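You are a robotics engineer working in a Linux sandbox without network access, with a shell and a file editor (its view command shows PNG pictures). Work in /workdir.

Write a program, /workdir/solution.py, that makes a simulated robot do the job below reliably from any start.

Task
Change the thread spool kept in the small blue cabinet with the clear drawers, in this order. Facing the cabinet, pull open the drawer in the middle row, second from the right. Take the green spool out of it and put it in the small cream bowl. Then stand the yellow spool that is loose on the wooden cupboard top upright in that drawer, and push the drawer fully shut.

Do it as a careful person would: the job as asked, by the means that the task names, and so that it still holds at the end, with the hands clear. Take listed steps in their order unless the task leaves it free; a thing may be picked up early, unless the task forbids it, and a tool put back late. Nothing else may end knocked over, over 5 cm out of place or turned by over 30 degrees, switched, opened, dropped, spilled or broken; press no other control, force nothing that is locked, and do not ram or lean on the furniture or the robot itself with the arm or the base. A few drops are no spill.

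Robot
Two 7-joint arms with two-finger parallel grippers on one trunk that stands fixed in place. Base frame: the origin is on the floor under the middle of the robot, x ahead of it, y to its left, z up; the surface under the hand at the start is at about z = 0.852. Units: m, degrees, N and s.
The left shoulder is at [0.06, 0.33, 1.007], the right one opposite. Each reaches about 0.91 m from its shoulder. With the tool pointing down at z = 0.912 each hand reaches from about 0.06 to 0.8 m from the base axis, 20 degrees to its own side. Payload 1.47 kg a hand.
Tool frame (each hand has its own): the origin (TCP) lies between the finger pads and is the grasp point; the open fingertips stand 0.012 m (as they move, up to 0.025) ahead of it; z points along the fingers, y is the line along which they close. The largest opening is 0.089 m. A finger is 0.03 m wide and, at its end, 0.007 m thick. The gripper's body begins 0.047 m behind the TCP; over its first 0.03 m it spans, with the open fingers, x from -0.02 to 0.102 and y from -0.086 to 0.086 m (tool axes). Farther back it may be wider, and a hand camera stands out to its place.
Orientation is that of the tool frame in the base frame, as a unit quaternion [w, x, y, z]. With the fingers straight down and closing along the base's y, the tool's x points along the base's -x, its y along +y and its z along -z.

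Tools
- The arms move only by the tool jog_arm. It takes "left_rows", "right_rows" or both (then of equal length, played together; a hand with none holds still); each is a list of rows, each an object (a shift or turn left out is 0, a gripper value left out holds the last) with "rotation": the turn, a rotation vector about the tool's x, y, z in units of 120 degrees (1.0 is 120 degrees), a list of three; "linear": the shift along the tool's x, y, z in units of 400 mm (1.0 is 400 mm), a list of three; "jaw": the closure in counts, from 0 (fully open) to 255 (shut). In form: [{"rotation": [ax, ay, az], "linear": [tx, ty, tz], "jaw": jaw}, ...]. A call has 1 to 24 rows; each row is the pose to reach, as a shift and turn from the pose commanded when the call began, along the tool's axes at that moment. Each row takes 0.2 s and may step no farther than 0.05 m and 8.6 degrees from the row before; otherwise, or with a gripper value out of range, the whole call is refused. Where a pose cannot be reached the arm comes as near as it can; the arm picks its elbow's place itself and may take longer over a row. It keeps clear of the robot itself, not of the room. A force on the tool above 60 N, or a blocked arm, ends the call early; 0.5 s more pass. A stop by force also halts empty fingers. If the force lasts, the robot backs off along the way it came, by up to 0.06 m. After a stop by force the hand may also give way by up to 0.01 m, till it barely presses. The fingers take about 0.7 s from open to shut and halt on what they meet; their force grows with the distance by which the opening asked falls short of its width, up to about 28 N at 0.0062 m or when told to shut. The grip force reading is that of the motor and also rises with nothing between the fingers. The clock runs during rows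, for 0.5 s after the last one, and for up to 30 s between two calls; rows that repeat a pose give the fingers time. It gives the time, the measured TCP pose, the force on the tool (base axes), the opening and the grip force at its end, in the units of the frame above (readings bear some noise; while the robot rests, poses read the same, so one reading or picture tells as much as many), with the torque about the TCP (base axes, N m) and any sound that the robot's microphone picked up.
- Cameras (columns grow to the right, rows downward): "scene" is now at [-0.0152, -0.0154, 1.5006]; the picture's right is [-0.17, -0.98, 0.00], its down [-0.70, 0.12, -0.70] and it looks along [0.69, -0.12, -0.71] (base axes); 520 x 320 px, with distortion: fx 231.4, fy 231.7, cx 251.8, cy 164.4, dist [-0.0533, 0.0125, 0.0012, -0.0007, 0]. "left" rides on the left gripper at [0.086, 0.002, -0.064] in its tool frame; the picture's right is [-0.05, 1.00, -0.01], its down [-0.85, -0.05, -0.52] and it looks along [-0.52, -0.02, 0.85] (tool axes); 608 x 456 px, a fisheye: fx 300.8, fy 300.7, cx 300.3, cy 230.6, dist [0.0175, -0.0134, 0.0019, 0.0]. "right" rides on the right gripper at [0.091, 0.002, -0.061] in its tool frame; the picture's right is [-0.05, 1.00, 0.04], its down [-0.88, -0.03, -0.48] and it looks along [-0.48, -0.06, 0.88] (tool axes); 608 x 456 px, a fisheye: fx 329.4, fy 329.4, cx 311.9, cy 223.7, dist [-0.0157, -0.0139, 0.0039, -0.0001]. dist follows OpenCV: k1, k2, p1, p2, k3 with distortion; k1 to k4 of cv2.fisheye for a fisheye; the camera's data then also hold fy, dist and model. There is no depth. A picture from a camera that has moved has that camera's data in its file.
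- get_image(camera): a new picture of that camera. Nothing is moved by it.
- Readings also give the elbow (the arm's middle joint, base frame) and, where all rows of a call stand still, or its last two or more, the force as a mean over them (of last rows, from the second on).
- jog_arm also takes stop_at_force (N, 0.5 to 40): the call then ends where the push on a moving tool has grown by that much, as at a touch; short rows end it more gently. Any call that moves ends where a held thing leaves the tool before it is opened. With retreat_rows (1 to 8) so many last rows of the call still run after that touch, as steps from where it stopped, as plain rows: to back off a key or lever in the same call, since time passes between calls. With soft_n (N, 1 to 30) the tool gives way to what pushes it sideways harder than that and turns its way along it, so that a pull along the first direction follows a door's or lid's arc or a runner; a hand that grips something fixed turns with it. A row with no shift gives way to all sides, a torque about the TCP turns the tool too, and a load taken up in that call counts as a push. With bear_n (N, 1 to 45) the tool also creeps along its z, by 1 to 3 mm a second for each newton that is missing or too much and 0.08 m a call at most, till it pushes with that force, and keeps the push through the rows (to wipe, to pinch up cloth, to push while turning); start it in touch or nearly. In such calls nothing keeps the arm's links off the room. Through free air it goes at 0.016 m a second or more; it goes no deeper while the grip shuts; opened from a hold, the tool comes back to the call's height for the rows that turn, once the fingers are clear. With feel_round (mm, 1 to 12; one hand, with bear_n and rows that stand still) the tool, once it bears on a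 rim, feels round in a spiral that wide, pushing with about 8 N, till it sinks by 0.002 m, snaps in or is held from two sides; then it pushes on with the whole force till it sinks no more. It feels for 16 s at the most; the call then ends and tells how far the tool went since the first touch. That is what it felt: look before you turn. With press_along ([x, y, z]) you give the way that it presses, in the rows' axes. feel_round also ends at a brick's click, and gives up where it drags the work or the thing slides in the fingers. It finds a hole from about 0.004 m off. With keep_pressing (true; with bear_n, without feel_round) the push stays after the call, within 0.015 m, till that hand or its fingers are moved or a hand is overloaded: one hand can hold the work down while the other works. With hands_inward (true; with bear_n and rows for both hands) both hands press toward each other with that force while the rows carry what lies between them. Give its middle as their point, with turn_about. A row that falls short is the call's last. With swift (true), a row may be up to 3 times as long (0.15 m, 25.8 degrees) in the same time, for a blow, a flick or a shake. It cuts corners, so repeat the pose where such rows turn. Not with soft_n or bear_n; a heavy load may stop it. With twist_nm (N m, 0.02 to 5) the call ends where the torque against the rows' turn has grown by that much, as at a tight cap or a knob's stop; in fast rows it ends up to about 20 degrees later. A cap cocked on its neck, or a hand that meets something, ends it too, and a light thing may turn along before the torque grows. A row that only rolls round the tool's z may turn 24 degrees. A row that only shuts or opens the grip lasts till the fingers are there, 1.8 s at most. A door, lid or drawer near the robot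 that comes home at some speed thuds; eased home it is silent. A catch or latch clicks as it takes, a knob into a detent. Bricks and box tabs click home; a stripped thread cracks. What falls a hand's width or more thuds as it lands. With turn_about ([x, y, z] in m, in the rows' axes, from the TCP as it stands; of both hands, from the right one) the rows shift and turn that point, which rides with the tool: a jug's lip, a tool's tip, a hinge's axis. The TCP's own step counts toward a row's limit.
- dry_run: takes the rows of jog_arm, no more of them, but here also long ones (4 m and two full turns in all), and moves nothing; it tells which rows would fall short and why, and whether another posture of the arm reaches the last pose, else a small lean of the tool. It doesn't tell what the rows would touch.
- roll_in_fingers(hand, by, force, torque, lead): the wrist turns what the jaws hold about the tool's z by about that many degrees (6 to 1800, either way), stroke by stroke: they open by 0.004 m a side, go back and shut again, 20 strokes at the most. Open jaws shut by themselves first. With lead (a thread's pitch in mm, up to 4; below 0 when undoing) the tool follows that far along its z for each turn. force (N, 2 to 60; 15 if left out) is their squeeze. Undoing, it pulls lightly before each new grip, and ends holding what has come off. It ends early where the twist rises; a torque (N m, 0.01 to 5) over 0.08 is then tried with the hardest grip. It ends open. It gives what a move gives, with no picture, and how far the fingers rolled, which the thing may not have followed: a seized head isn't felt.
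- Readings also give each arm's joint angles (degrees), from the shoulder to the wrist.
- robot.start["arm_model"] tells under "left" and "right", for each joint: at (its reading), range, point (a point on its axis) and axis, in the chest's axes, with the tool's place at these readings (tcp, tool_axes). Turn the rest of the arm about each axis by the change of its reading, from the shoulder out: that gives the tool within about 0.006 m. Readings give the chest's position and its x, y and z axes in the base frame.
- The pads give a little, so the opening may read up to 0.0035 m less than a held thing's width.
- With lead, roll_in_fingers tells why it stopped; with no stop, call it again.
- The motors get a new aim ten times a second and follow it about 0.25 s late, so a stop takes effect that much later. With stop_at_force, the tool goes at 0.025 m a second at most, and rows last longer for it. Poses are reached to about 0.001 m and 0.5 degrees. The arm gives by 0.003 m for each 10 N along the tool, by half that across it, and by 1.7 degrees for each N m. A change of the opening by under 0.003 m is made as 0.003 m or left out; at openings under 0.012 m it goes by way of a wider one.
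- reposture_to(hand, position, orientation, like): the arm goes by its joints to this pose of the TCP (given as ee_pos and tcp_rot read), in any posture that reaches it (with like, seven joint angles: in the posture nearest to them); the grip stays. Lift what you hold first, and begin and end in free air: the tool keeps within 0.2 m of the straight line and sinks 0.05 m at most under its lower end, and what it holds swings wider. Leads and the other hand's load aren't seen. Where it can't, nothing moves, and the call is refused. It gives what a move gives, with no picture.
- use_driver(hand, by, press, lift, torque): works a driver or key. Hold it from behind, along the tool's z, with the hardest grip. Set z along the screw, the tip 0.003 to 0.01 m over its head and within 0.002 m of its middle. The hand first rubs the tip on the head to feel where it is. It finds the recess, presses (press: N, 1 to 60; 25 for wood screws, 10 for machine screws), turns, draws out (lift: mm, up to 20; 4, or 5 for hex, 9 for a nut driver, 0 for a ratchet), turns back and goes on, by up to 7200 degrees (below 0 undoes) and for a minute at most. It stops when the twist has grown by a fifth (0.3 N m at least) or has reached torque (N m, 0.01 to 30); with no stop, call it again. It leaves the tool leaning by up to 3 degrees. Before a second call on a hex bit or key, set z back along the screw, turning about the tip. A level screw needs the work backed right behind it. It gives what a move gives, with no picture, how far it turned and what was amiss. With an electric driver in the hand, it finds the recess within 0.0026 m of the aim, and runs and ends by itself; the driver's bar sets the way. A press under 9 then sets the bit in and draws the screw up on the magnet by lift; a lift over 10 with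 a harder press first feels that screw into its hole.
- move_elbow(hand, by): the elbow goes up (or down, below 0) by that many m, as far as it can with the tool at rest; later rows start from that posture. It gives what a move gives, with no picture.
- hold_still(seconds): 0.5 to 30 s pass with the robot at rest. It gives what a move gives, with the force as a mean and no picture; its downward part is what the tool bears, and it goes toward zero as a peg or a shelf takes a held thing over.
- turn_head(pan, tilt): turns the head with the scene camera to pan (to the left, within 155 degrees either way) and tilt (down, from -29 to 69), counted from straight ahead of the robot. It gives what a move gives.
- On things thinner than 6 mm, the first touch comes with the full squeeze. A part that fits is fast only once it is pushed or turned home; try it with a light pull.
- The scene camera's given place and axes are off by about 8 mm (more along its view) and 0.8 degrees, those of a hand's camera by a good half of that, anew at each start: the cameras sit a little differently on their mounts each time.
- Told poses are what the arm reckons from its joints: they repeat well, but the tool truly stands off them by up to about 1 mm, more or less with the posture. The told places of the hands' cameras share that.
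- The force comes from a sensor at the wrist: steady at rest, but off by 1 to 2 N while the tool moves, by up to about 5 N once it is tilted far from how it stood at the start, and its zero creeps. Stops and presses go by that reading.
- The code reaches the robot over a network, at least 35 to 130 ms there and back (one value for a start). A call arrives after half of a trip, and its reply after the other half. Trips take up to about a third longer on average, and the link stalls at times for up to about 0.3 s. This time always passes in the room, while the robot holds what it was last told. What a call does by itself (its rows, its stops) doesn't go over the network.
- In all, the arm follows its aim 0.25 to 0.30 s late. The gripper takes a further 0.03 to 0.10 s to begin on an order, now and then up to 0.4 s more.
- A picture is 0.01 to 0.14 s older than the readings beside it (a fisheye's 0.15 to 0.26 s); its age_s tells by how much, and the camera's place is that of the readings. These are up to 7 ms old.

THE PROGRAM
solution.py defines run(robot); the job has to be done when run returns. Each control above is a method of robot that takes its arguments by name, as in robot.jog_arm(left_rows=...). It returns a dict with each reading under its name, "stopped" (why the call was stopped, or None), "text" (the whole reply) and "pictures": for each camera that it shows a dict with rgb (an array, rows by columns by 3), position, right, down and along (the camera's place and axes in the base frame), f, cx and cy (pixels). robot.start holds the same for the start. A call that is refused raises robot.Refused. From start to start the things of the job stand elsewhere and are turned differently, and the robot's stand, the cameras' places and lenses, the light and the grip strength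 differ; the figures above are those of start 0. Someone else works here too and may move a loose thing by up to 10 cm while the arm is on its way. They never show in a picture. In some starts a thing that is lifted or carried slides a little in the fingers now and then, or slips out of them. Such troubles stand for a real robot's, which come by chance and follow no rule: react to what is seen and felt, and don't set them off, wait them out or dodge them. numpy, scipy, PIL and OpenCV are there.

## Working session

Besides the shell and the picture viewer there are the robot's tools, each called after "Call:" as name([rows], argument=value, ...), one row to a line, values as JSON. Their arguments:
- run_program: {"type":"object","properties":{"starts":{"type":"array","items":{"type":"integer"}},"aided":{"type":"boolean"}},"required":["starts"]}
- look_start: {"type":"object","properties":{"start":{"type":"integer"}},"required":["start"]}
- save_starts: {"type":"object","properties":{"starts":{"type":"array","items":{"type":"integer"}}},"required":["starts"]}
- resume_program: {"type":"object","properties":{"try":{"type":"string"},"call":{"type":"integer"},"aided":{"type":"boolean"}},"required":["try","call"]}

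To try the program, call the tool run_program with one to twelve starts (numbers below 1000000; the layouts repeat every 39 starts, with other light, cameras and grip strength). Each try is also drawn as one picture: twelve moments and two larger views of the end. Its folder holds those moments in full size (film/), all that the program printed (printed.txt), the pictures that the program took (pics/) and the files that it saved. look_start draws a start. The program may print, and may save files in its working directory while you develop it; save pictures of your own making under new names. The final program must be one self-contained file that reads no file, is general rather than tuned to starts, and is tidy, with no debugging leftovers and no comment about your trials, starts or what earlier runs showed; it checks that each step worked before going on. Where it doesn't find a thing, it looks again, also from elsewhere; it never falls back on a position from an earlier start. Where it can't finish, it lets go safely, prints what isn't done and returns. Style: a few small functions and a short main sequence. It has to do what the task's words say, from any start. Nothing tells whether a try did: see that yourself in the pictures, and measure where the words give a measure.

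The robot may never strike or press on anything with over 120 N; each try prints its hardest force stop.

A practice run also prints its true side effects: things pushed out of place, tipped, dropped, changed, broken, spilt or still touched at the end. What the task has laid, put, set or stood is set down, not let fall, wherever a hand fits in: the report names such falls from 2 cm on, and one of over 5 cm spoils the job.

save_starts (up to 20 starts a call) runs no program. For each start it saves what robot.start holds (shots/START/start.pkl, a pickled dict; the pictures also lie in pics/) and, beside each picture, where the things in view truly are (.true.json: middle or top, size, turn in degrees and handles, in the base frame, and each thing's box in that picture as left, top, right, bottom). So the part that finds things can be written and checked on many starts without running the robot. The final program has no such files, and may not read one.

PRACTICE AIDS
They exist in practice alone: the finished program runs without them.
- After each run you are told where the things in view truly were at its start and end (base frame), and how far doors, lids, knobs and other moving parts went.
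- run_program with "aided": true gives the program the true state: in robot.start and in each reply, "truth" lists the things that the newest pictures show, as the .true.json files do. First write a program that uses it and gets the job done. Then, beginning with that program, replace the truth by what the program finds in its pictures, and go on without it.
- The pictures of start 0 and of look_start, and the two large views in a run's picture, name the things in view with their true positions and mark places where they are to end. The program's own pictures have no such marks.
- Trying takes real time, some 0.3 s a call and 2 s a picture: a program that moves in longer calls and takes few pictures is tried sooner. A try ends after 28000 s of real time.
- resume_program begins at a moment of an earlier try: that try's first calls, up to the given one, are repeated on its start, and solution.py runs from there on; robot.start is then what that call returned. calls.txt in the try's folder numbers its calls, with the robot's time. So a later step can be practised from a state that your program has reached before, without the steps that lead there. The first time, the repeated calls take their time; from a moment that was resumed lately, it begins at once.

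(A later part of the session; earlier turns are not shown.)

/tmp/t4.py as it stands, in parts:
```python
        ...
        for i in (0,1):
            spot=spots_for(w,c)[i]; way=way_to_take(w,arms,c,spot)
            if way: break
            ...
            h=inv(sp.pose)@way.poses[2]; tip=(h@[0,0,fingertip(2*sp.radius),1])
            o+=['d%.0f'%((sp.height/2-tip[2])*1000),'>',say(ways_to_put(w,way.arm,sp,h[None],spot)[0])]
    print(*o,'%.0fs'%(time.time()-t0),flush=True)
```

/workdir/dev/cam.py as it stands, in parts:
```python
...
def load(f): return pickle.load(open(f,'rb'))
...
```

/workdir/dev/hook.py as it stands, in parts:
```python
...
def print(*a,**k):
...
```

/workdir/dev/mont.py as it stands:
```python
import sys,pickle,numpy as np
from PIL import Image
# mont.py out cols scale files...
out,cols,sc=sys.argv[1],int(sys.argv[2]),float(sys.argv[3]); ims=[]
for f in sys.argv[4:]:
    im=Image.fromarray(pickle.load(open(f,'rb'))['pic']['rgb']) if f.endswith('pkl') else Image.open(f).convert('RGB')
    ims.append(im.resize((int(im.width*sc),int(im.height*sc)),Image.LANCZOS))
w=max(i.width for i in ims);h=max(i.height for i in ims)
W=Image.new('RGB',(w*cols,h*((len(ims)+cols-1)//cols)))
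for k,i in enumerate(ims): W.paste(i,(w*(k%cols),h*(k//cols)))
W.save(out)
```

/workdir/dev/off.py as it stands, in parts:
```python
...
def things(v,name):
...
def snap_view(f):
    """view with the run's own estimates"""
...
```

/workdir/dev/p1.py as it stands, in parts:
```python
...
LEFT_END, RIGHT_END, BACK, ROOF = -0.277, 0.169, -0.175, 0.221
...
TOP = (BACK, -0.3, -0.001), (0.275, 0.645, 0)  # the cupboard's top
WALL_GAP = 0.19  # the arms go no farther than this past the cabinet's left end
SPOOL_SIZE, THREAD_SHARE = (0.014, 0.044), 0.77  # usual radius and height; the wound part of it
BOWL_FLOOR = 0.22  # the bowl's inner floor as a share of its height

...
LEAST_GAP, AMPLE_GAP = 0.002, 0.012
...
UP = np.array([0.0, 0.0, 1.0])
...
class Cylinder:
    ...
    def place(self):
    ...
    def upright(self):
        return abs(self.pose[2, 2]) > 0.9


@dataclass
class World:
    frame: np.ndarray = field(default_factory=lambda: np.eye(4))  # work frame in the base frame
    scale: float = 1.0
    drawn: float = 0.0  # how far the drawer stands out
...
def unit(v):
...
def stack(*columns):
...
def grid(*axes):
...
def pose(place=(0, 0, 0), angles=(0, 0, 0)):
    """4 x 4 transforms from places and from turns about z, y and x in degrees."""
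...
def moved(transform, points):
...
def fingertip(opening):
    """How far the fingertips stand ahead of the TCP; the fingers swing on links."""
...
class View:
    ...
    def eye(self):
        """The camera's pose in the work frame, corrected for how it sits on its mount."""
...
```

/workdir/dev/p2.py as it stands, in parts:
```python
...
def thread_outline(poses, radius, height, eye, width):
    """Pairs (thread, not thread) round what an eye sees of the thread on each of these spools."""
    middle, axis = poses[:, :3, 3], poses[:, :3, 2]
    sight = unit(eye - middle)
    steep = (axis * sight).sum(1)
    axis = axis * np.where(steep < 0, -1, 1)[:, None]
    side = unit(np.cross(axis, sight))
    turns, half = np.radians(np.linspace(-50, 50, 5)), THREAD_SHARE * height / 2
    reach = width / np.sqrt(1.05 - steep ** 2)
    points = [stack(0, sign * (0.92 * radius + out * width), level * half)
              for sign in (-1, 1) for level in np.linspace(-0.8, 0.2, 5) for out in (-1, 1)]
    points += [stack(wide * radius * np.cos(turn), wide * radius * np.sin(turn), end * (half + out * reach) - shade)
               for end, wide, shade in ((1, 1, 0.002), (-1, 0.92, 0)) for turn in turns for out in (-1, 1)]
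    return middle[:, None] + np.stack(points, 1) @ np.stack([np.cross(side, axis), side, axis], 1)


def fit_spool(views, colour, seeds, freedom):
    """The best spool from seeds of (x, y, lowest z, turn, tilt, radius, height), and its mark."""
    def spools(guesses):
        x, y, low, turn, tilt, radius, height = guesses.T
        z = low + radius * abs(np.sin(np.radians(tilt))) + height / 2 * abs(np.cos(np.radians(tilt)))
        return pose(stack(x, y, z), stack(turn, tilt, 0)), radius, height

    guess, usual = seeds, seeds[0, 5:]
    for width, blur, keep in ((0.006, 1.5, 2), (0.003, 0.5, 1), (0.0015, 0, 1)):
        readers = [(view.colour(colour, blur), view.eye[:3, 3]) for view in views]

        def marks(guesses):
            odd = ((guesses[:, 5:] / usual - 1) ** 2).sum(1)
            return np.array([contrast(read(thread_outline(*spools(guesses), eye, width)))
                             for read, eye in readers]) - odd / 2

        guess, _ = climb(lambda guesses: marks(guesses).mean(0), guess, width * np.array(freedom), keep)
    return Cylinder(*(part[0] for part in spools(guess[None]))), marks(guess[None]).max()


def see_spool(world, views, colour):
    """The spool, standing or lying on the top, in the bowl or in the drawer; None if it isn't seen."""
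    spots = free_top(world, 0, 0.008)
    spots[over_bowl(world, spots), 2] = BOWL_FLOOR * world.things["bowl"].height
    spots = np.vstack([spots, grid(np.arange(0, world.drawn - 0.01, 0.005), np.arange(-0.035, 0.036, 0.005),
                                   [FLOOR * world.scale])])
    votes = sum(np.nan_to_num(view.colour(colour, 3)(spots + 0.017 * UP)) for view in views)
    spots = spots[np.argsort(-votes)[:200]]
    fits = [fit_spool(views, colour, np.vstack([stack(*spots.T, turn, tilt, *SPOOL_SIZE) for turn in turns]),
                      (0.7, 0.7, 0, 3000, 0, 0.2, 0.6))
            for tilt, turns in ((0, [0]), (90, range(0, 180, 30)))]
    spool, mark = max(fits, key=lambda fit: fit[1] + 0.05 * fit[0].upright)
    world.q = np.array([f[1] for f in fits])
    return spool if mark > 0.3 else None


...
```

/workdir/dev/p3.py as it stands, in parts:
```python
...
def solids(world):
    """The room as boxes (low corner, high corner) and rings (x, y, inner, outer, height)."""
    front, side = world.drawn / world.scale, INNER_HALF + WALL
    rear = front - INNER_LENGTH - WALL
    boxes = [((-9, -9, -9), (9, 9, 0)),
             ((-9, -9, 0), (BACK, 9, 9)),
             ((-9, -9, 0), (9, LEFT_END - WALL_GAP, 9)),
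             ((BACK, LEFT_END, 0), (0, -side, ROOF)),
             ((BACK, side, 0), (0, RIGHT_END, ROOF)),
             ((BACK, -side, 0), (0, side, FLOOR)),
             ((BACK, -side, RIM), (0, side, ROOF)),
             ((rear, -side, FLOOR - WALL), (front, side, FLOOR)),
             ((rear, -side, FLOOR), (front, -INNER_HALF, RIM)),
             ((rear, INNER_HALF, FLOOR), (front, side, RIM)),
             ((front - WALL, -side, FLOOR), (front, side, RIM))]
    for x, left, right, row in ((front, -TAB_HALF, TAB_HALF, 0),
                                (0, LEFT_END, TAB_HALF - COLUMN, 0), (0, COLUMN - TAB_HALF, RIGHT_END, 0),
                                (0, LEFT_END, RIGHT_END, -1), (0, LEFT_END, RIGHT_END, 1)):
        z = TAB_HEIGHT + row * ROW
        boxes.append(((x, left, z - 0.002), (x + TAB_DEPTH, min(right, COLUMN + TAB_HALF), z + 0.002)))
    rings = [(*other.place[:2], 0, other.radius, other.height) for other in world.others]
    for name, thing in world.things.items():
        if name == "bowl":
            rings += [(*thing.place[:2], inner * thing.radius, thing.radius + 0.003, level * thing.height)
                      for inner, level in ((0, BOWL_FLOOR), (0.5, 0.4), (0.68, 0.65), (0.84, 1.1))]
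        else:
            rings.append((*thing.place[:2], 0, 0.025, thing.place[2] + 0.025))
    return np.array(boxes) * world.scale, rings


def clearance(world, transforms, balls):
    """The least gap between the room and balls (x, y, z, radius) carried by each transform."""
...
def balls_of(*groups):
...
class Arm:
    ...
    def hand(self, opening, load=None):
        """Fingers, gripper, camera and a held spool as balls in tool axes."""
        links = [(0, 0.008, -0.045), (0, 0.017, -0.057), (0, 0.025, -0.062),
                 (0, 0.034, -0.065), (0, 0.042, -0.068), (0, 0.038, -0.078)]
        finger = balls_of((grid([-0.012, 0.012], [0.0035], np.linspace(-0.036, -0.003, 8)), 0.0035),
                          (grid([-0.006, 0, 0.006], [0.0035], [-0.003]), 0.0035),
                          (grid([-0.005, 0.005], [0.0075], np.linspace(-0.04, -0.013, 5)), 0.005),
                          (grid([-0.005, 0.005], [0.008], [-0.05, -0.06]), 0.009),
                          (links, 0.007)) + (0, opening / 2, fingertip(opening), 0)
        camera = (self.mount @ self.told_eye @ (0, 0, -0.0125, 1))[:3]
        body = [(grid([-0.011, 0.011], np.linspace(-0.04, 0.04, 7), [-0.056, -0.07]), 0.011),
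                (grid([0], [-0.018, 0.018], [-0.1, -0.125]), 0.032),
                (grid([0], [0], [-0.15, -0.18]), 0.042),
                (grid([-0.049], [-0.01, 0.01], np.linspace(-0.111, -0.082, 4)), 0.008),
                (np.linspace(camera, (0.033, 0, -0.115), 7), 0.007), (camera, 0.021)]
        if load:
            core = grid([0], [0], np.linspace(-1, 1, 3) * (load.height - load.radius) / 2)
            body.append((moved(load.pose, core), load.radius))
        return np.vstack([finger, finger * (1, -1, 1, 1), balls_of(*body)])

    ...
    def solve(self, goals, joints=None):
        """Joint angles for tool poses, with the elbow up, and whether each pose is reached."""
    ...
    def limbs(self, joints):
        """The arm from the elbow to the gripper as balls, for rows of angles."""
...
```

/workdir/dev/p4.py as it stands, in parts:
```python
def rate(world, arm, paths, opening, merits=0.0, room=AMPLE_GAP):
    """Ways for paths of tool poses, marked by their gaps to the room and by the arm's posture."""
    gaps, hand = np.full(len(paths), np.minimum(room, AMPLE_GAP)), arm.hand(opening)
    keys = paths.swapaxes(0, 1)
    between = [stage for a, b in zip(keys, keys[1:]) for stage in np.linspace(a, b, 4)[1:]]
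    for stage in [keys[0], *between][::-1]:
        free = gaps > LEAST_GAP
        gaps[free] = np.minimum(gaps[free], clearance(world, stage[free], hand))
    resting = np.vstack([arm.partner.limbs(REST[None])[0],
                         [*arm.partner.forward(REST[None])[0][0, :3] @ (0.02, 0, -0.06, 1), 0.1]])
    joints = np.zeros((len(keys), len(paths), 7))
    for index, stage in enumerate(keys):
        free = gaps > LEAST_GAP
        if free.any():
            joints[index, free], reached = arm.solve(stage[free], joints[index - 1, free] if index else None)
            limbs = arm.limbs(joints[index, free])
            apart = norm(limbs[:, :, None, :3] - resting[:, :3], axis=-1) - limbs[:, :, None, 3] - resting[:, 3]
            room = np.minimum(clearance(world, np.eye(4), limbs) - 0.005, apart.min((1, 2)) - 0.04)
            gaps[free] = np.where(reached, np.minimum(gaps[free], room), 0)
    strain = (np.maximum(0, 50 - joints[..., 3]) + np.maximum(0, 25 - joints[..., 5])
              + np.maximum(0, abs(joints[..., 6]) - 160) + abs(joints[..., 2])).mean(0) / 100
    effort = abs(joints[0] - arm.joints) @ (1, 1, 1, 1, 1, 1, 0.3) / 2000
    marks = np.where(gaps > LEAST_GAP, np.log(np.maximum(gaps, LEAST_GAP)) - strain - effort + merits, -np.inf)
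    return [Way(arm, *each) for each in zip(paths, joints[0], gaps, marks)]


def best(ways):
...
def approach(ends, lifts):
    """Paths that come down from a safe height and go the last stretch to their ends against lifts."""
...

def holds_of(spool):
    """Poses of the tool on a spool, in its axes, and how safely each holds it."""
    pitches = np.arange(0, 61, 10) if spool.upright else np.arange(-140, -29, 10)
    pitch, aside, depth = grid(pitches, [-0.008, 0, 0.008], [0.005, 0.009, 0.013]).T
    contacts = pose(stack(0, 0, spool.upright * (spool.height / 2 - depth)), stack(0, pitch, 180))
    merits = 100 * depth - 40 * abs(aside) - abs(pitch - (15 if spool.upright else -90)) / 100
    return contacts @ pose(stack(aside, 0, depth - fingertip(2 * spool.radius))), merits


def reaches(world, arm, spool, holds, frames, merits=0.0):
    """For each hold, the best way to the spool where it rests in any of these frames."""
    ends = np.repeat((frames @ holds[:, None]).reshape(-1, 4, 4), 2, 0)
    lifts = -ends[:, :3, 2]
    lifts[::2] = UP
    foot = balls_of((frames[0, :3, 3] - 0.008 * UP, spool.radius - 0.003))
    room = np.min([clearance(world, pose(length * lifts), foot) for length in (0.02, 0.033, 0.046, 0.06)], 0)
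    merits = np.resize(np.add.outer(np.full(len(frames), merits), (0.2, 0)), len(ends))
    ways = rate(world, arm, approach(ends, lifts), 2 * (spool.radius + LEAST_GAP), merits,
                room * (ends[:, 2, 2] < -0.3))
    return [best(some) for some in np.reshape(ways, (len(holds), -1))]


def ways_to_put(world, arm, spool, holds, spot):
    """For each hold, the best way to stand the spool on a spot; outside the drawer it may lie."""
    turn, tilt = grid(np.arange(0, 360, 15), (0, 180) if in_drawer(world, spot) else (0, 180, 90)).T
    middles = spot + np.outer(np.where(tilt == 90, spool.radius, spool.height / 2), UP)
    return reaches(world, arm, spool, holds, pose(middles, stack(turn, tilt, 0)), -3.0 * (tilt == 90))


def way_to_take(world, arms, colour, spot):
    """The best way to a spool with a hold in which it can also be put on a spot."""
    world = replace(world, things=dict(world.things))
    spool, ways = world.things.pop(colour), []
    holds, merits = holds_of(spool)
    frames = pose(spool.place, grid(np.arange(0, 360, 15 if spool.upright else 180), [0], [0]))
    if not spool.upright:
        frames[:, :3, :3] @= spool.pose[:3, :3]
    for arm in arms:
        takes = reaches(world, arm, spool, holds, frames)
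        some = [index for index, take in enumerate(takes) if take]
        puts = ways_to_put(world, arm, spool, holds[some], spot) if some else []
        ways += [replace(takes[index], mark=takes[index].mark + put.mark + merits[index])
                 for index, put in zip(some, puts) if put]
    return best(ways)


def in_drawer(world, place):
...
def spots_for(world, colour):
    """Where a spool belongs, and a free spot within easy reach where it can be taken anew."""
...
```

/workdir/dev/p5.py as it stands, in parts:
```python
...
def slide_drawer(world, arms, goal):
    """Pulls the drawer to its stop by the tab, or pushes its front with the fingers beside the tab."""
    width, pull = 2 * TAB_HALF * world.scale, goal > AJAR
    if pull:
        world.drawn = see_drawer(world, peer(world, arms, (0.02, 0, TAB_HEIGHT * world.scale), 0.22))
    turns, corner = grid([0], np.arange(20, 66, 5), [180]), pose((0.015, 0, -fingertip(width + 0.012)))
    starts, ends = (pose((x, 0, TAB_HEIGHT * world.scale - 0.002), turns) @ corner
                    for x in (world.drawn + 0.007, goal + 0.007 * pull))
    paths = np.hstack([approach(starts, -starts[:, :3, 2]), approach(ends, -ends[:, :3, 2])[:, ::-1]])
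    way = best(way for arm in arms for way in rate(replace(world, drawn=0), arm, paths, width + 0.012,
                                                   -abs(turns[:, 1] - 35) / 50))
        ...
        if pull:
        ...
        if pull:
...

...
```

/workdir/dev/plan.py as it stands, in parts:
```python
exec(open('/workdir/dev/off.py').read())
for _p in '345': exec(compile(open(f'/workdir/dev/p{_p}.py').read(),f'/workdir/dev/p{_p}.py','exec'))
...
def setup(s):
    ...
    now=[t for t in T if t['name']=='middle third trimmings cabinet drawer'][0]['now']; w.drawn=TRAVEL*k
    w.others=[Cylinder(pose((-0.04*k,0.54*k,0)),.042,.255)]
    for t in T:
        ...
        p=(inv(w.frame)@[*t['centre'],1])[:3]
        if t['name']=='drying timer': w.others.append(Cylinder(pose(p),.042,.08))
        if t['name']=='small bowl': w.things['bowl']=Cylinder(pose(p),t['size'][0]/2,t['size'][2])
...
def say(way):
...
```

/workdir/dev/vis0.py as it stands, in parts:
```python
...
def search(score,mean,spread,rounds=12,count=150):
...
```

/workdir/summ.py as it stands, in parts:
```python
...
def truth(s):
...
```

View /tmp/m.png

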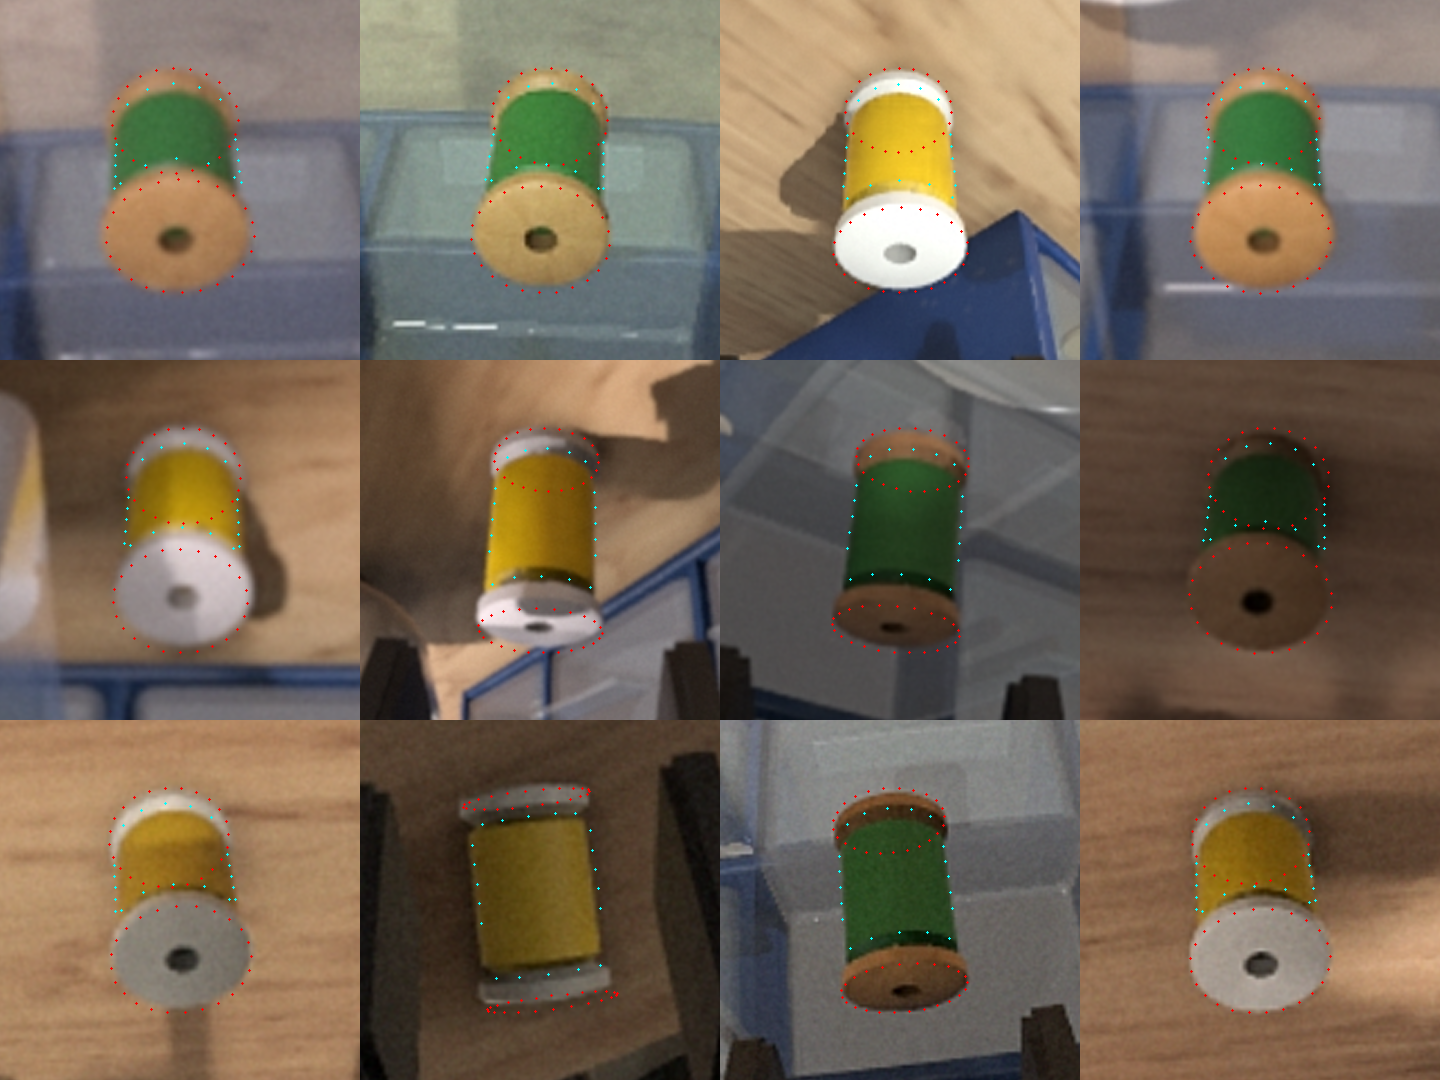

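```bash
cd /workdir && cat > /tmp/c3.py <<'E'
exec(open('/workdir/dev/off.py').read())
C=pickle.load(open('/tmp/C.pkl','rb'))
D=[]
for f,c,t in C:
    v=snap_view(f)
    if norm(t['at']-v.eye[:3,3])<.27: D.append((v,c,t,see_spool(v.world,[v],c)))
P={}
def thread_outline(poses, radius, height, eye, width):
    middle, axis = poses[:, :3, 3], poses[:, :3, 2]
    sight = unit(eye - middle)
    steep = (axis * sight).sum(1)
    axis = axis * np.where(steep < 0, -1, 1)[:, None]
    side = unit(np.cross(axis, sight))
    turns, half = np.radians(np.linspace(-P['arc'], P['arc'], 5)), height / 2 - P['far']
    reach = width / np.sqrt(1.05 - steep ** 2)
    points = [stack(0, sign * (P['s'] * radius + out * width), level * half)
              for sign in (-1, 1) for level in np.linspace(P['l0'], P['l1'], 5) for out in (-1, 1)]
    points += [stack(wide * radius * np.cos(turn), wide * radius * np.sin(turn), end * (half + out * reach) + shade)
               for end, wide, shade in ((1, P['nw'], P['near']), (-1, P['s'], 0)) for turn in turns for out in (-1, 1)]
    return middle[:, None] + np.stack(points, 1) @ np.stack([np.cross(side, axis), side, axis], 1)
src=open('/workdir/dev/p2.py').read(); src=src[src.index('def fit_spool'):src.index('def see_spool')]
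exec(src.replace("(0.0015, 0, 1))","(0.0015, 0, 1),*P['more'])").replace("odd / 2","odd * P['odd']"))
def ev(**k):
    P.update(dict(arc=50,far=.007,s=.9,l0=-.8,l1=.2,nw=1,near=0,more=(),odd=.5)); P.update(k); E=[]
    for v,c,t,r0 in D:
        low=r0.place[2]-(r0.height/2 if r0.upright else r0.radius)
        seed=np.array([[*r0.place[:2],low,np.degrees(np.arctan2(r0.pose[1,2],r0.pose[0,2])),0 if r0.upright else 90,.014,.045]])
        r,m=fit_spool([v],c,seed,(0.7, 0.7, 0, 3000, 0, 0.2, 0.6))
        d=t['at']-v.eye[:3,3]; u=unit(d*[1,1,0]); e=r.place-t['at']
        E.append([e@u*1000,np.cross(u,e)[2]*1000,1000*(r.radius-t['size'][0]/2),1000*(r.height-t['size'][2]),m,(c=='yellow')+(t['tilt']>45)])
    E=np.array(E)
    print(k)
    for g in range(3): print('   ','gyL'[g],E[E[:,5]==g,:5].mean(0).round(1),E[E[:,5]==g,:5].std(0).round(1),E[E[:,5]==g,4].min().round(2))
    return E
ev()
ev(more=[(0.0008,0,1)])
ev(more=[(0.0008,0,1)],odd=.2)
ev(more=[(0.0008,0,1)],odd=.2,l0=-.5,l1=.4)
ev(more=[(0.0008,0,1)],odd=.2,l0=-.5,l1=.4,nw=.9,arc=35)
E
time python3 /tmp/c3.py
```

```text
{}
    g [ 0.4 -0.4 -0.4 -0.5  0.8] [1.9 0.7 0.8 1.1 0.1] 0.68
    y [ 0.8 -0.1 -0.6 -1.4  0.8] [1.9 0.6 0.7 1.  0.1] 0.73
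    L [-0.4 -0.  -0.9 -0.8  0.8] [1.2 0.6 0.2 0.8 0. ] 0.74
{'more': [(0.0008, 0, 1)]}
    g [ 0.7 -0.4 -0.1  0.1  0.7] [1.6 0.7 0.6 1.1 0.1] 0.5
    y [ 1.3 -0.2 -0.2 -1.   0.7] [1.4 0.6 0.5 1.1 0.1] 0.56
    L [-0.5 -0.  -0.9 -0.3  0.7] [1.1 0.6 0.2 0.6 0.1] 0.52
{'more': [(0.0008, 0, 1)], 'odd': 0.2}
    g [ 0.7 -0.4 -0.1  0.1  0.7] [1.6 0.7 0.6 1.1 0.1] 0.5
    y [ 1.3 -0.2 -0.2 -1.   0.7] [1.4 0.6 0.6 1.1 0.1] 0.56
    L [-0.5 -0.1 -0.9 -0.3  0.7] [1.1 0.6 0.1 0.6 0.1] 0.53
{'more': [(0.0008, 0, 1)], 'odd': 0.2, 'l0': -0.5, 'l1': 0.4}
    g [ 0.7 -0.4 -0.1  0.2  0.6] [1.6 0.7 0.6 1.1 0.1] 0.44
    y [ 1.3 -0.2 -0.2 -1.   0.7] [1.4 0.6 0.5 1.1 0.1] 0.5
    L [-0.6 -0.1 -0.9 -0.2  0.7] [1.1 0.6 0.2 0.5 0.1] 0.49
{'more': [(0.0008, 0, 1)], 'odd': 0.2, 'l0': -0.5, 'l1': 0.4, 'nw': 0.9, 'arc': 35}
    g [ 0.8 -0.4  0.  -1.4  0.7] [1.5 0.7 0.6 1.3 0.1] 0.52
    y [ 1.3 -0.2 -0.1 -2.5  0.7] [1.4 0.6 0.6 1.3 0.1] 0.57
    L [-0.2 -0.1 -0.8 -0.9  0.7] [1.  0.6 0.2 1.  0.1] 0.55
real	0m23.649s
user	0m22.873s
sys	0m0.976s
```

```bash
cd /workdir && sed -i '/^ev(/d' /tmp/c3.py && sed -i "s/(0.7, 0.7, 0, 3000, 0, 0.2, 0.6))/P.get('fr',(0.7, 0.7, 0, 3000, 0, 0.2, 0.6)))/" /tmp/c3.py && cat > /tmp/c4.py <<'E'
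exec(open('/tmp/c3.py').read())
E=ev(more=[(0.0015,0,1)])
E=ev(fr=(1,1,0,3000,0,.5,1))
E=ev(more=[(0.001,0,1)],fr=(1,1,0,3000,0,.5,1))
E=ev(more=[(0.001,0,1)]*2,fr=(1,1,0,3000,0,.5,1))
for (v,c,t,r0),e in zip(D,E):
    d=t['at']-v.eye[:3,3]
    print(v.name,c[0],t['tilt'],int(norm(d)*1000),int(np.degrees(np.arccos(-unit(d)[2]))),int(t['at'][2]*1000),e[:5].round(1))
E
time python3 /tmp/c4.py
```

```text
{'more': [(0.0015, 0, 1)]}
    g [ 0.4 -0.4 -0.4 -0.6  0.8] [1.9 0.7 0.8 1.1 0.1] 0.68
    y [ 0.8 -0.1 -0.6 -1.4  0.8] [1.9 0.6 0.7 1.  0.1] 0.73
    L [-0.4 -0.  -0.9 -0.8  0.8] [1.2 0.6 0.2 0.8 0. ] 0.74
{'fr': (1, 1, 0, 3000, 0, 0.5, 1)}
    g [ 0.4 -0.4 -0.4 -0.5  0.8] [1.9 0.7 0.8 1.1 0.1] 0.68
    y [ 0.8 -0.2 -0.6 -1.4  0.8] [1.9 0.6 0.7 1.  0.1] 0.73
    L [-0.4 -0.  -0.9 -0.8  0.8] [1.2 0.6 0.2 0.8 0. ] 0.74
{'more': [(0.001, 0, 1)], 'fr': (1, 1, 0, 3000, 0, 0.5, 1)}
    g [ 0.8 -0.4 -0.1 -0.1  0.7] [1.6 0.7 0.7 1.1 0.1] 0.57
    y [ 1.2 -0.2 -0.3 -1.1  0.8] [1.5 0.6 0.6 1.2 0.1] 0.63
    L [-0.5 -0.1 -0.9 -0.4  0.7] [1.2 0.6 0.2 0.6 0.1] 0.61
{'more': [(0.001, 0, 1), (0.001, 0, 1)], 'fr': (1, 1, 0, 3000, 0, 0.5, 1)}
    g [ 0.8 -0.4 -0.1 -0.1  0.7] [1.6 0.7 0.7 1.1 0.1] 0.57
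    y [ 1.2 -0.2 -0.3 -1.1  0.8] [1.5 0.6 0.6 1.2 0.1] 0.63
    L [-0.5 -0.1 -0.9 -0.4  0.7] [1.2 0.6 0.2 0.6 0.1] 0.61
008_s0/12_left g 0 201 36 106 [ 1.7 -1.2  0.1  1.1  0.6]
008_s0/13_left g 0 159 42 106 [ 3.  -1.5  0.7  1.4  0.7]
008_s0/16_left g 0 209 34 29 [-2.4 -1.5 -0.9 -0.   0.6]
008_s0/17_left y 0 254 37 22 [ 2.1 -1.6 -0.1 -1.8  0.6]
008_s0/18_right y 0 171 36 22 [ 0.9  0.3  0.1 -0.1  0.8]
008_s14/12_left g 0 193 35 106 [ 2.1 -0.1 -0.1  0.7  0.7]
008_s14/13_left g 0 154 49 106 [ 3.8 -0.1  0.7  1.5  0.8]
008_s14/16_left g 0 195 35 31 [ 0.6  0.2 -0.8 -0.1  0.8]
008_s14/17_left y 0 196 46 25 [ 3.9 -0.6 -0.1  0.4  0.8]
008_s14/18_right y 0 136 43 25 [ 3.7 -0.1  0.1  0.7  0.9]
009_s16/12_left g 0 196 35 103 [ 0.8 -0.   0.2  0.4  0.7]
009_s16/13_left g 0 169 49 103 [0.7 0.3 0.3 1.  0.8]
009_s16/16_left g 0 196 35 26 [-1.2 -0.  -1.  -0.1  0.6]
009_s2/12_left g 0 191 34 109 [ 1.8  0.4  0.6 -1.5  0.7]
009_s2/13_left g 0 150 44 109 [ 2.2  0.7  0.7 -0.9  0.8]
009_s2/18_left g 0 243 35 33 [-0.6  0.2 -0.6 -3.8  0.6]
009_s2/19_left y 0 242 35 25 [ 1.5  0.6  0.4 -3.7  0.7]
009_s2/20_left y 0 152 60 25 [ 1.7 -0.7  0.5 -0.9  0.8]
009_s2/22_left y 0 190 35 109 [ 0.6 -0.2 -0.5 -2.4  0.8]
009_s33/20_left g 0 197 35 95 [ 0.9 -0.2  0.1 -0.1  0.7]
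009_s33/21_left g 0 172 62 95 [ 1.1 -0.2  0.3  0.4  0.8]
009_s33/24_left g 0 198 35 20 [-0.4 -0.8 -0.9 -0.7  0.7]
009_s33/26_left g 0 198 35 20 [-0.1 -0.7 -1.1 -1.   0.7]
009_s33/27_left g 0 167 38 20 [-0.4 -0.7 -0.9 -0.2  0.8]
009_s33/30_left g 0 198 35 27 [-2.  -0.8 -1.1 -0.9  0.7]
009_s33/31_right y 0 198 36 20 [-0.9  0.2 -1.2 -1.2  0.7]
009_s33/33_right y 0 197 36 20 [-1.   0.2 -1.3 -1.4  0.7]
009_s33/34_left y 0 167 32 20 [-0.7 -0.2 -0.9 -2.   0.7]
009_s33/35_left y 90 267 50 12 [ 0.5 -0.8 -1.3 -1.8  0.6]
009_s33/36_left y 90 248 45 12 [-0.3 -0.1 -0.8 -0.7  0.8]
009_s33/37_right y 90 158 37 12 [-1.2  0.4 -0.6 -0.1  0.9]
009_s33/39_right y 90 249 36 12 [-1.6  0.5 -0.9 -0.3  0.7]
009_s33/40_right y 90 169 32 12 [-2.   0.1 -0.8  0.4  0.8]
009_s33/42_right y 90 249 36 12 [-1.   0.2 -0.8 -0.4  0.7]
009_s33/43_right y 90 187 0 12 [ 1.7  0.6 -0.7 -0.7  0.7]
009_s33/44_right y 90 249 36 12 [-1.4  0.  -0.9 -0.2  0.7]
009_s33/45_right y 90 187 0 12 [ 0.7 -1.3 -0.9 -0.   0.7]
009_s35/12_left g 0 188 35 105 [ 1.2 -1.8  0.4  0.2  0.7]
009_s35/15_left g 0 188 44 105 [ 2.9 -1.3  0.7  0.4  0.8]
009_s35/16_right g 0 175 60 105 [2.5 0.3 0.6 0.8 0.8]
009_s35/19_right g 0 198 36 30 [-1.1 -0.5 -0.9 -0.6  0.7]
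009_s35/20_right y 0 200 37 23 [ 1.2 -0.1 -0.1 -1.   0.8]
009_s35/21_right y 0 157 45 23 [1.2 0.2 0.  0.  0.9]
009_s35/23_left y 0 196 35 105 [ 1.8 -0.9 -0.1 -1.3  0.8]
real	0m21.199s
user	0m20.544s
sys	0m0.840s
```

```bash
cd /workdir && cat > /tmp/c5.py <<'E'
exec(open('/workdir/dev/plan.py').read())
np.set_printoptions(precision=0)
for s in range(39):
    w,arms,now=setup(s); T=w.things
    f=lambda n:np.int32(np.round(T[n].place[:2]*1000)) if n in T else None
    g=T.get('green') or T.get('yellow')
    print(s,'k%.2f'%w.scale,'now',int(now*1000),'d%d h%d'%(g.radius*2000,g.height*1000),'g',f('green'),'y',f('yellow'),'bowl',f('bowl'),'timer',np.int32(w.others[-1].place[:2]*1000),'rob',np.int32(inv(w.frame)[:2,3]*1000))
E
python3 /tmp/c5.py | sed 's/  */ /g; s/\[ /[/g'
```

```text
0 k1.00 now 0 d29 h42 g [54 9] y [-33 235] bowl [156 -1] timer [108 474] rob [628 172]
1 k0.89 now 0 d27 h42 g None y [184 62] bowl [69 -188] timer [93 208] rob [547 98]
2 k1.01 now 26 d29 h50 g None y [65 -73] bowl [113 51] timer [-40 547] rob [553 141]
3 k0.97 now 25 d31 h42 g [41 -9] y [-73 307] bowl [193 1] timer [-38 523] rob [877 80]
4 k1.01 now 0 d31 h48 g None y [209 242] bowl [120 4] timer [107 258] rob [630 165]
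5 k0.91 now 0 d26 h42 g None y [72 465] bowl [61 222] timer [96 370] rob [595 127]
6 k0.95 now 0 d28 h43 g None y [-42 369] bowl [126 -7] timer [-37 511] rob [507 132]
7 k1.02 now 25 d32 h46 g [107 18] y [132 81] bowl [151 -94] timer [-40 550] rob [637 9]
8 k0.98 now 25 d28 h42 g [102 8] y [-153 218] bowl [101 15] timer [-39 528] rob [777 27]
9 k1.01 now 0 d30 h48 g None y [-31 275] bowl [206 11] timer [107 292] rob [641 137]
10 k1.01 now 25 d29 h45 g [83 30] y [213 337] bowl [136 89] timer [-40 547] rob [741 124]
11 k0.88 now 0 d28 h42 g None y [182 439] bowl [-36 306] timer [-35 474] rob [549 110]
12 k0.88 now 0 d27 h39 g None y [22 231] bowl [92 119] timer [94 230] rob [695 129]
13 k0.99 now 25 d31 h43 g [89 22] y [-40 434] bowl [180 62] timer [-39 534] rob [638 114]
14 k0.97 now 0 d27 h46 g [49 -3] y [-1 213] bowl [165 -72] timer [51 359] rob [667 122]
15 k0.92 now 0 d29 h43 g [89 -1] y [121 533] bowl [17 216] timer [97 435] rob [640 146]
16 k1.00 now 25 d29 h42 g [39 -2] y [-132 548] bowl [73 279] timer [-39 539] rob [600 115]
17 k0.89 now 0 d27 h44 g [29 25] y [194 264] bowl [169 120] timer [-35 479] rob [741 197]
18 k0.90 now 0 d29 h44 g None y [173 213] bowl [125 -106] timer [96 175] rob [563 180]
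19 k0.98 now 25 d29 h45 g [54 -11] y [-1 238] bowl [203 44] timer [104 205] rob [594 182]
20 k0.97 now 0 d29 h42 g None y [201 102] bowl [158 -43] timer [62 359] rob [565 193]
21 k0.99 now 26 d31 h48 g [39 -1] y [-25 369] bowl [118 295] timer [-39 536] rob [645 138]
22 k0.91 now 0 d28 h42 g [90 -14] y [46 126] bowl [-24 334] timer [-36 492] rob [575 192]
23 k0.91 now 0 d26 h42 g None y [23 137] bowl [112 -125] timer [-36 490] rob [510 94]
24 k0.90 now 0 d28 h41 g None y [35 183] bowl [134 -58] timer [-36 487] rob [772 132]
25 k1.02 now 0 d28 h45 g [38 -8] y [-46 237] bowl [188 216] timer [45 374] rob [727 96]
26 k1.02 now 0 d30 h50 g [108 -29] y [234 518] bowl [-3 370] timer [-40 551] rob [666 192]
27 k0.98 now 25 d31 h46 g [49 -16] y [222 464] bowl [190 47] timer [-39 526] rob [583 163]
28 k1.02 now 0 d32 h44 g [67 -30] y [215 326] bowl [128 144] timer [22 375] rob [571 122]
29 k0.89 now 0 d24 h41 g [101 -27] y [-8 187] bowl [175 -139] timer [94 191] rob [719 263]
30 k0.97 now 0 d31 h47 g [108 29] y [200 509] bowl [-23 245] timer [-38 523] rob [621 137]
31 k0.98 now 0 d29 h43 g None y [172 181] bowl [113 -43] timer [103 218] rob [635 184]
32 k1.00 now 26 d28 h44 g [26 32] y [206 -41] bowl [158 -193] timer [106 285] rob [619 127]
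33 k0.89 now 0 d27 h43 g None y [49 345] bowl [84 -22] timer [95 245] rob [643 223]
34 k0.92 now 0 d29 h42 g [54 -3] y [147 188] bowl [130 -45] timer [97 303] rob [621 104]
35 k0.98 now 0 d29 h47 g [24 27] y [186 559] bowl [-33 312] timer [104 475] rob [602 185]
36 k0.98 now 25 d28 h48 g None y [-25 288] bowl [164 248] timer [-39 531] rob [508 94]
37 k0.92 now 0 d25 h39 g None y [-59 360] bowl [10 243] timer [-36 495] rob [606 133]
38 k0.99 now 25 d32 h44 g [110 -25] y [167 112] bowl [144 -30] timer [-39 536] rob [596 177]
```

```bash
cd /workdir && cp -r dev /tmp/dev_bak1 && cat > /tmp/ed.py <<'E'
def sub(f,a,b,n=1):
    p=f'/workdir/dev/{f}.py'; s=open(p).read()
    assert s.count(a)>=1,('missing',f,a)
    assert n==0 or s.count(a)==n,('many',f,a)
    open(p,'w').write(s.replace(a,b))
def fn(f,name,new):
    """replace a top-level def (or method if name starts with '.')"""
    import re
    p=f'/workdir/dev/{f}.py'; s=open(p).read()
    if name[0]=='.':
        m=re.search(r'^    def %s\(.*?(?=\n\n    def |\n\n    @|\n\n\n|\n\Z)'%name[1:],s,re.S|re.M)
    else: m=re.search(r'^def %s\(.*?(?=\n\n\n|\n\Z)'%name,s,re.S|re.M)
    open(p,'w').write(s[:m.start()]+new.strip('\n')+s[m.end():])
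E
cat > /tmp/e1.py <<'E'
exec(open('/tmp/ed.py').read())
sub('p1','''WALL_GAP = 0.19  # the arms go no farther than this past the cabinet's left end
SPOOL_SIZE, THREAD_SHARE = (0.014, 0.044), 0.77  # usual radius and height; the wound part of it
''','''BACK_WALL, LEFT_WALL = -0.208, -0.468
SPOOL_SIZE = 0.014, 0.044  # usual radius and height; both are measured
THREAD_SHARE, THREAD_INSET = 0.88, 0.007  # the thread's share of the radius; its gap to either end
''')
sub('p2',"THREAD_SHARE * height / 2","height / 2 - THREAD_INSET")
sub('p2',"sign * (0.92 * radius","sign * (THREAD_SHARE * radius")
sub('p2',''' - shade)
               for end, wide, shade in ((1, 1, 0.002), (-1, 0.92, 0))''',''')
               for end, wide in ((1, 1), (-1, THREAD_SHARE))''')
sub('p2',"(0.0015, 0, 1))","(0.0013, 0, 1))")
sub('p3',"(BACK, 9, 9)","(BACK_WALL, 9, 9)")
sub('p3',"(9, LEFT_END - WALL_GAP, 9)","(9, LEFT_WALL, 9)")
sub('p3','''        if load:
            core = grid([0], [0], np.linspace(-1, 1, 3) * (load.height - load.radius) / 2)
            body.append((moved(load.pose, core), load.radius))
''','''        if load:
            body.append((moved(load.pose, load.core), load.radius))
''')
sub('p1','''        return abs(self.pose[2, 2]) > 0.9
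''','''        return abs(self.pose[2, 2]) > 0.9

    @property
    def core(self):
        """The middles of balls that fill it, in its own axes."""
        return grid([0], [0], np.linspace(-1, 1, 3) * (self.height - self.radius) / 2)
''')
sub('p4',"(1, 1, 1, 1, 1, 1, 0.3) / 2000","(1, 1, 1, 1, 1, 1, 3) / 2000")
fn('p4','holds_of','''
def holds_of(spool):
    """Poses of the tool on a spool's upper flange, in the spool's axes, and how safely each holds."""
    pitch, aside, depth = grid(np.arange(-90, 91, 10), [-0.008, 0, 0.008], [0.005, 0.009, 0.016, 0.024]).T
    flange = pose((0, 0, spool.height / 2 - 0.002), stack(0, pitch, 180))
    merits = np.log(depth) - 40 * abs(aside) - spool.upright * abs(pitch - 15) / 50
    return flange @ pose(stack(aside, 0, depth - fingertip(2 * spool.radius))), merits
''')
fn('p4','reaches','''
def reaches(world, arm, spool, holds, frames, merits=0.0):
    """For each hold, the best way to the spool where it rests in any of these frames."""
    hold, frame, straight_up = np.int32(grid(range(len(holds)), range(len(frames)), (0, 1)).T)
    ends = frames[frame] @ holds[hold]
    lifts = np.where(straight_up[:, None], UP, -ends[:, :3, 2])
    room = np.min([clearance(world, pose(length * lifts) @ frames[frame], balls_of((spool.core, spool.radius)))
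                   for length in np.linspace(0.02, 0.06, 4)], 0)
    ways = rate(world, arm, approach(ends, lifts), 2 * (spool.radius + LEAST_GAP),
                np.full(len(frames), merits)[frame] + 0.4 * straight_up, room * (ends[:, 2, 2] < -0.1))
    return [best(some) for some in np.reshape(ways, (len(holds), -1))]
''')
fn('p4','ways_to_put','''
def ways_to_put(world, arm, spool, holds, spot):
    """For each hold, the best way to stand the spool on a spot; outside the drawer it may lie."""
    turn, tilt = grid(np.arange(0, 360, 15), [0] if in_drawer(world, spot) else [0, -90, 90]).T
    middles = spot + np.outer(np.where(tilt, spool.radius, spool.height / 2), UP)
    return reaches(world, arm, spool, holds, pose(middles, stack(turn, tilt, 0)), -abs(tilt) / 10)
''')
fn('p4','way_to_take','''
def way_to_take(world, arms, colour, spot):
    """The best way to a spool with a hold in which it can also be put on a spot."""
    world = replace(world, things=dict(world.things))
    spool, ways = world.things.pop(colour), []
    holds, merits = holds_of(spool)
    heading = np.degrees(np.arctan2(spool.pose[1, 2], spool.pose[0, 2]))
    angles = (np.arange(0, 360, 15), [0]) if spool.upright else (heading + [0, 180], [-90, 90])
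    for arm in arms:
        takes = reaches(world, arm, spool, holds, pose(spool.place, grid(*angles, [0])))
        some = [index for index, take in enumerate(takes) if take]
        puts = ways_to_put(world, arm, spool, holds[some], spot) if some else []
        ways += [replace(takes[index], mark=takes[index].mark + put.mark + merits[index])
                 for index, put in zip(some, puts) if put]
    return best(ways)
''')
sub('p5',"replace(world, drawn=0)","replace(world, drawn=-0.01)")
E
python3 /tmp/e1.py && sed -i 's/,.042,.255)/,.04,.235)/; s/Cylinder(pose(p),.042,.08)/Cylinder(pose(p),.04,.08)/' dev/plan.py && python3 /tmp/t4.py 0 8 16 3 35 7
```

```text
0 | g  l y0 p20 up gap8.8 m-13.6 d20 > l y0 p20 ax gap10.6 m-4.6 | y  r y120 p10 up gap12.0 m-12.4 d26 > r y30 p10 up gap12.0 m-4.1 4s
8 | g RELAY l y0 p0 up gap7.5 m-12.7 d26 > l y-30 p0 up gap12.0 m-4.1 | y  l y30 p40 up gap12.0 m-13.2 d14 > l y0 p40 up gap12.0 m-4.2 3s
16 | g  l y0 p20 ax gap12.0 m-12.6 d25 > l y-30 p20 up gap10.5 m-4.3 | y RELAY NONE 3s
3 | g  l y0 p40 up gap6.1 m-14.3 d9 > l y15 p40 up gap12.0 m-4.2 | y  r y0 p40 ax gap7.8 m-14.6 d9 > r y0 p40 up gap12.0 m-4.3 4s
35 | g RELAY NONE | y  r y-30 p10 up gap12.0 m-12.0 d26 > r y30 p10 up gap12.0 m-4.1 4s
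7 | g  l y30 p0 up gap3.8 m-14.1 d26 > l y60 p0 up gap9.2 m-4.4 | y  r y90 p20 up gap11.0 m-12.9 d27 > r y0 p20 up gap12.0 m-4.1 2s
```

```bash
cd /workdir && cat > /tmp/t5.py <<'E'
exec(open('/workdir/dev/plan.py').read())
np.set_printoptions(precision=0)
w,arms,now=setup(8); print(w.things['yellow'].place*1000, w.frame[:3,3]*1000,np.degrees(np.arctan2(w.frame[1,0],w.frame[0,0])))
way=way_to_take(w,arms,'yellow',spots_for(w,'yellow')[0]); print(say(way),way.joints,way.arm.solve(way.poses)[0])
w,arms,now=setup(16); a=arms[1]; sp=w.things.pop('yellow'); print([(o.place*1000,o.height) for o in w.others]); print(a.model['point']*1000,a.model['tcp']*1000,a.model['range'].T)
for yaw in (-120,-90,-60,-45,45,60,75,90,120):
  o=[]
  for p in (-40,-20,0,20,40):
    T=pose(sp.place+[0,0,.019],(yaw,p,180))@pose((0,0,.016-fingertip(.029)))
    q,ok=a.solve(T[None]); o.append('%d h%d l%d'%(ok[0],1000*clearance(w,T,a.hand(.033)),1000*clearance(w,np.eye(4),a.limbs(q))[0]))
  print(yaw,o)
E
python3 /tmp/t5.py; grep -l bottle shots/16/pics/*.json; python3 - <<'E'
import sys; sys.path.insert(0,'/workdir')
from summ import truth
for s in (16,8): print([ (t['name'],t['centre'],t.get('size')) for t in truth(s) if t['name'] not in('button',) and 'drawer' not in t['name']])
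E
```

```text
[-153.  218.   22.] [534. 565. 827.] -135.42477831792317
shots/16/pics/000_left.true.json
shots/16/pics/000_right.true.json
shots/16/pics/000_scene.true.json
[('thread spool', [0.655, 0.175, 0.944], [0.029, 0.029, 0.042]), ('small bowl', [0.54, -0.117, 0.863], [0.128, 0.125, 0.047]), ('thread spool', [0.768, -0.367, 0.86], [0.029, 0.029, 0.042]), ('water bottle cap', [0.676, -0.365, 1.052], [0.035, 0.035, 0.018])]
[('thread spool', [0.541, 0.56, 0.93], [0.028, 0.028, 0.042]), ('small bowl', [0.473, 0.484, 0.851], [0.131, 0.128, 0.046]), ('thread spool', [0.796, 0.517, 0.849], [0.028, 0.028, 0.042])]Traceback (most recent call last):
  File "/tmp/t5.py", line 4, in <module>
    way=way_to_take(w,arms,'yellow',spots_for(w,'yellow')[0]); print(say(way),way.joints,way.arm.solve(way.poses)[0])
                                                                              ^^^^^^^^^^
AttributeError: 'NoneType' object has no attribute 'joints'
```

```bash
cd /workdir && sed -i "s/^way=way_to_take/w.things.pop('green'); way=way_to_take/" /tmp/t5.py && python3 /tmp/t5.py
```

```text
[-153.  218.   22.] [534. 565. 827.] -135.42477831792317
l y30 p40 up gap12.0 m-13.2 [  -3.   61.   -1.   26.  -37.   81. -107.] [[  -3.   61.   -1.   26.  -37.   81. -107.]
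 [  -3.   54.   -1.   51.  -40.   66.  -95.]
 [  -4.   57.   -2.   55.  -42.   60.  -90.]]
[(array([-40., 540.,   0.]), 0.235)]
[[  60. -330.    0.]
 [  60. -330.    0.]
 [   6. -420.  273.]
 [  45. -390.  291.]
 [ 304. -195.  427.]
 [ 304. -195.  427.]
 [ 363. -148.  330.]] [ 363. -147.  180.] [[-175. -116. -175.   -3. -175.  -95. -175.]
 [ 175.  118.  175.  181.  175.  178.  175.]]
-120 ['1 h-7 l15', '1 h-7 l-13', '1 h0 l0', '0 h1 l2', '0 h-27 l12']
-90 ['0 h6 l27', '0 h-4 l-1', '1 h-7 l0', '1 h-7 l0', '1 h-4 l25']
-60 ['0 h-27 l-1', '0 h1 l-7', '1 h4 l0', '1 h-13 l-18', '1 h-11 l0']
-45 ['0 h-42 l-31', '0 h-12 l-10', '1 h-3 l0', '1 h-23 l-28', '1 h-30 l-23']
45 ['0 h-42 l7', '0 h-12 l-2', '1 h6 l0', '1 h-17 l-21', '1 h-17 l-7']
60 ['0 h-27 l12', '0 h1 l2', '1 h0 l0', '1 h-7 l-13', '1 h-7 l15']
75 ['0 h2 l13', '0 h0 l4', '1 h-7 l0', '1 h-7 l-4', '1 h-7 l35']
90 ['1 h-4 l25', '1 h-7 l0', '1 h-7 l0', '0 h-4 l-1', '0 h6 l27']
120 ['1 h-11 l0', '1 h-13 l-18', '1 h1 l0', '0 h-9 l-7', '0 h-27 l-1']
```

```bash
cd /workdir && cat > /tmp/t5.py <<'E'
exec(open('/workdir/dev/plan.py').read())
np.set_printoptions(precision=0)
w,arms,now=setup(16); w.things.pop('green')
for r in (.04,.037,.034):
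    w.others[0].radius=r
    print(r,[say(way_to_take(w,arms,'yellow',s)) for s in spots_for(w,'yellow')])
w.others[0].radius=.04
sp=w.things.pop('yellow')
for a in arms:
 for yaw in (75,90,105):
  for p in (-70,-60,-50):
    T=pose(sp.place+[0,0,.019],(yaw,p,180))@pose((0,0,.009-fingertip(.029))); o=[]
    for S in approach(T[None],UP[None])[0]:
        q,ok=a.solve(S[None]); o.append('%d h%d l%d'%(ok[0],1000*clearance(w,S,a.hand(.033)),1000*clearance(w,np.eye(4),a.limbs(q))[0]))
    print(a.name,yaw,p,o,q[0])
E
python3 /tmp/t5.py;  python3 dev/mont.py /tmp/m.png 3 0.8 runs/009_start16/snap{03,17,25}_right.pkl
```

```text
0.04 ['NONE', 'NONE']
0.037 ['NONE', 'r y90 p-80 up gap4.0 m-17.1']
0.034 ['NONE', 'r y90 p-80 up gap6.4 m-16.6']
left 75 -70 ['0 h-14 l-50', '0 h-14 l-50', '0 h-14 l-50'] [ 19.  83.  56.  37.   6.  39. -84.]
left 75 -60 ['0 h-10 l-50', '0 h-10 l-50', '0 h-10 l-50'] [ 24.  76.  38.  37.  12.  44. -78.]
left 75 -50 ['0 h-5 l-33', '0 h-5 l-50', '0 h-5 l-50'] [ 27.  73.  32.  37.   8.  46. -71.]
left 90 -70 ['0 h9 l-37', '0 h9 l-32', '0 h9 l-28'] [ 29.  89.  56.  22.   4.  33. -75.]
left 90 -60 ['0 h7 l-42', '0 h7 l-37', '0 h7 l-36'] [ 32.  85.  38.  22.   7.  38. -65.]
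left 90 -50 ['0 h3 l-33', '0 h3 l-39', '0 h3 l-37'] [ 30.  74.  30.  37.   6.  35. -58.]
left 105 -70 ['0 h-7 l-12', '0 h-7 l-15', '0 h-7 l-40'] [ 27.  85.  52.  37.   2.  11. -64.]
left 105 -60 ['0 h-7 l-21', '0 h-7 l-14', '0 h-7 l-15'] [ 30.  79.  36.  37.   2.  17. -50.]
left 105 -50 ['0 h-7 l-18', '0 h-7 l-20', '0 h-7 l-17'] [ 37.  82.  23.  22.   2.  33. -40.]
right 75 -70 ['0 h-14 l25', '0 h-14 l22', '0 h-14 l22'] [ 32.  82. -56.  37.  -8.  93. 105.]
right 75 -60 ['0 h-10 l32', '0 h-10 l21', '0 h-10 l18'] [ 30.  77. -51.  37.  -6.  91. 104.]
right 75 -50 ['0 h-5 l32', '0 h-5 l16', '0 h-5 l10'] [ 20.  78. -37.  22. -10.  97. 104.]
right 90 -70 ['0 h9 l29', '1 h9 l25', '1 h9 l25'] [ 18.  76.  -2.  33. -65.  94. 111.]
right 90 -60 ['0 h7 l36', '1 h7 l25', '1 h7 l25'] [ 16.  69.  -2.  40. -57.  89. 110.]
right 90 -50 ['0 h3 l36', '1 h3 l25', '1 h3 l25'] [ 14.  64.  -2.  43. -48.  85. 108.]
right 105 -70 ['1 h-7 l62', '1 h-7 l61', '1 h-7 l47'] [ 17.  53.  -2.  72. -74.  74. 122.]
right 105 -60 ['1 h-7 l59', '1 h-7 l51', '1 h-7 l51'] [ 15.  50.  -2.  73. -65.  69. 116.]
right 105 -50 ['1 h-7 l57', '1 h-7 l38', '1 h-7 l38'] [ 12.  47.  -2.  72. -55.  65. 108.]
```

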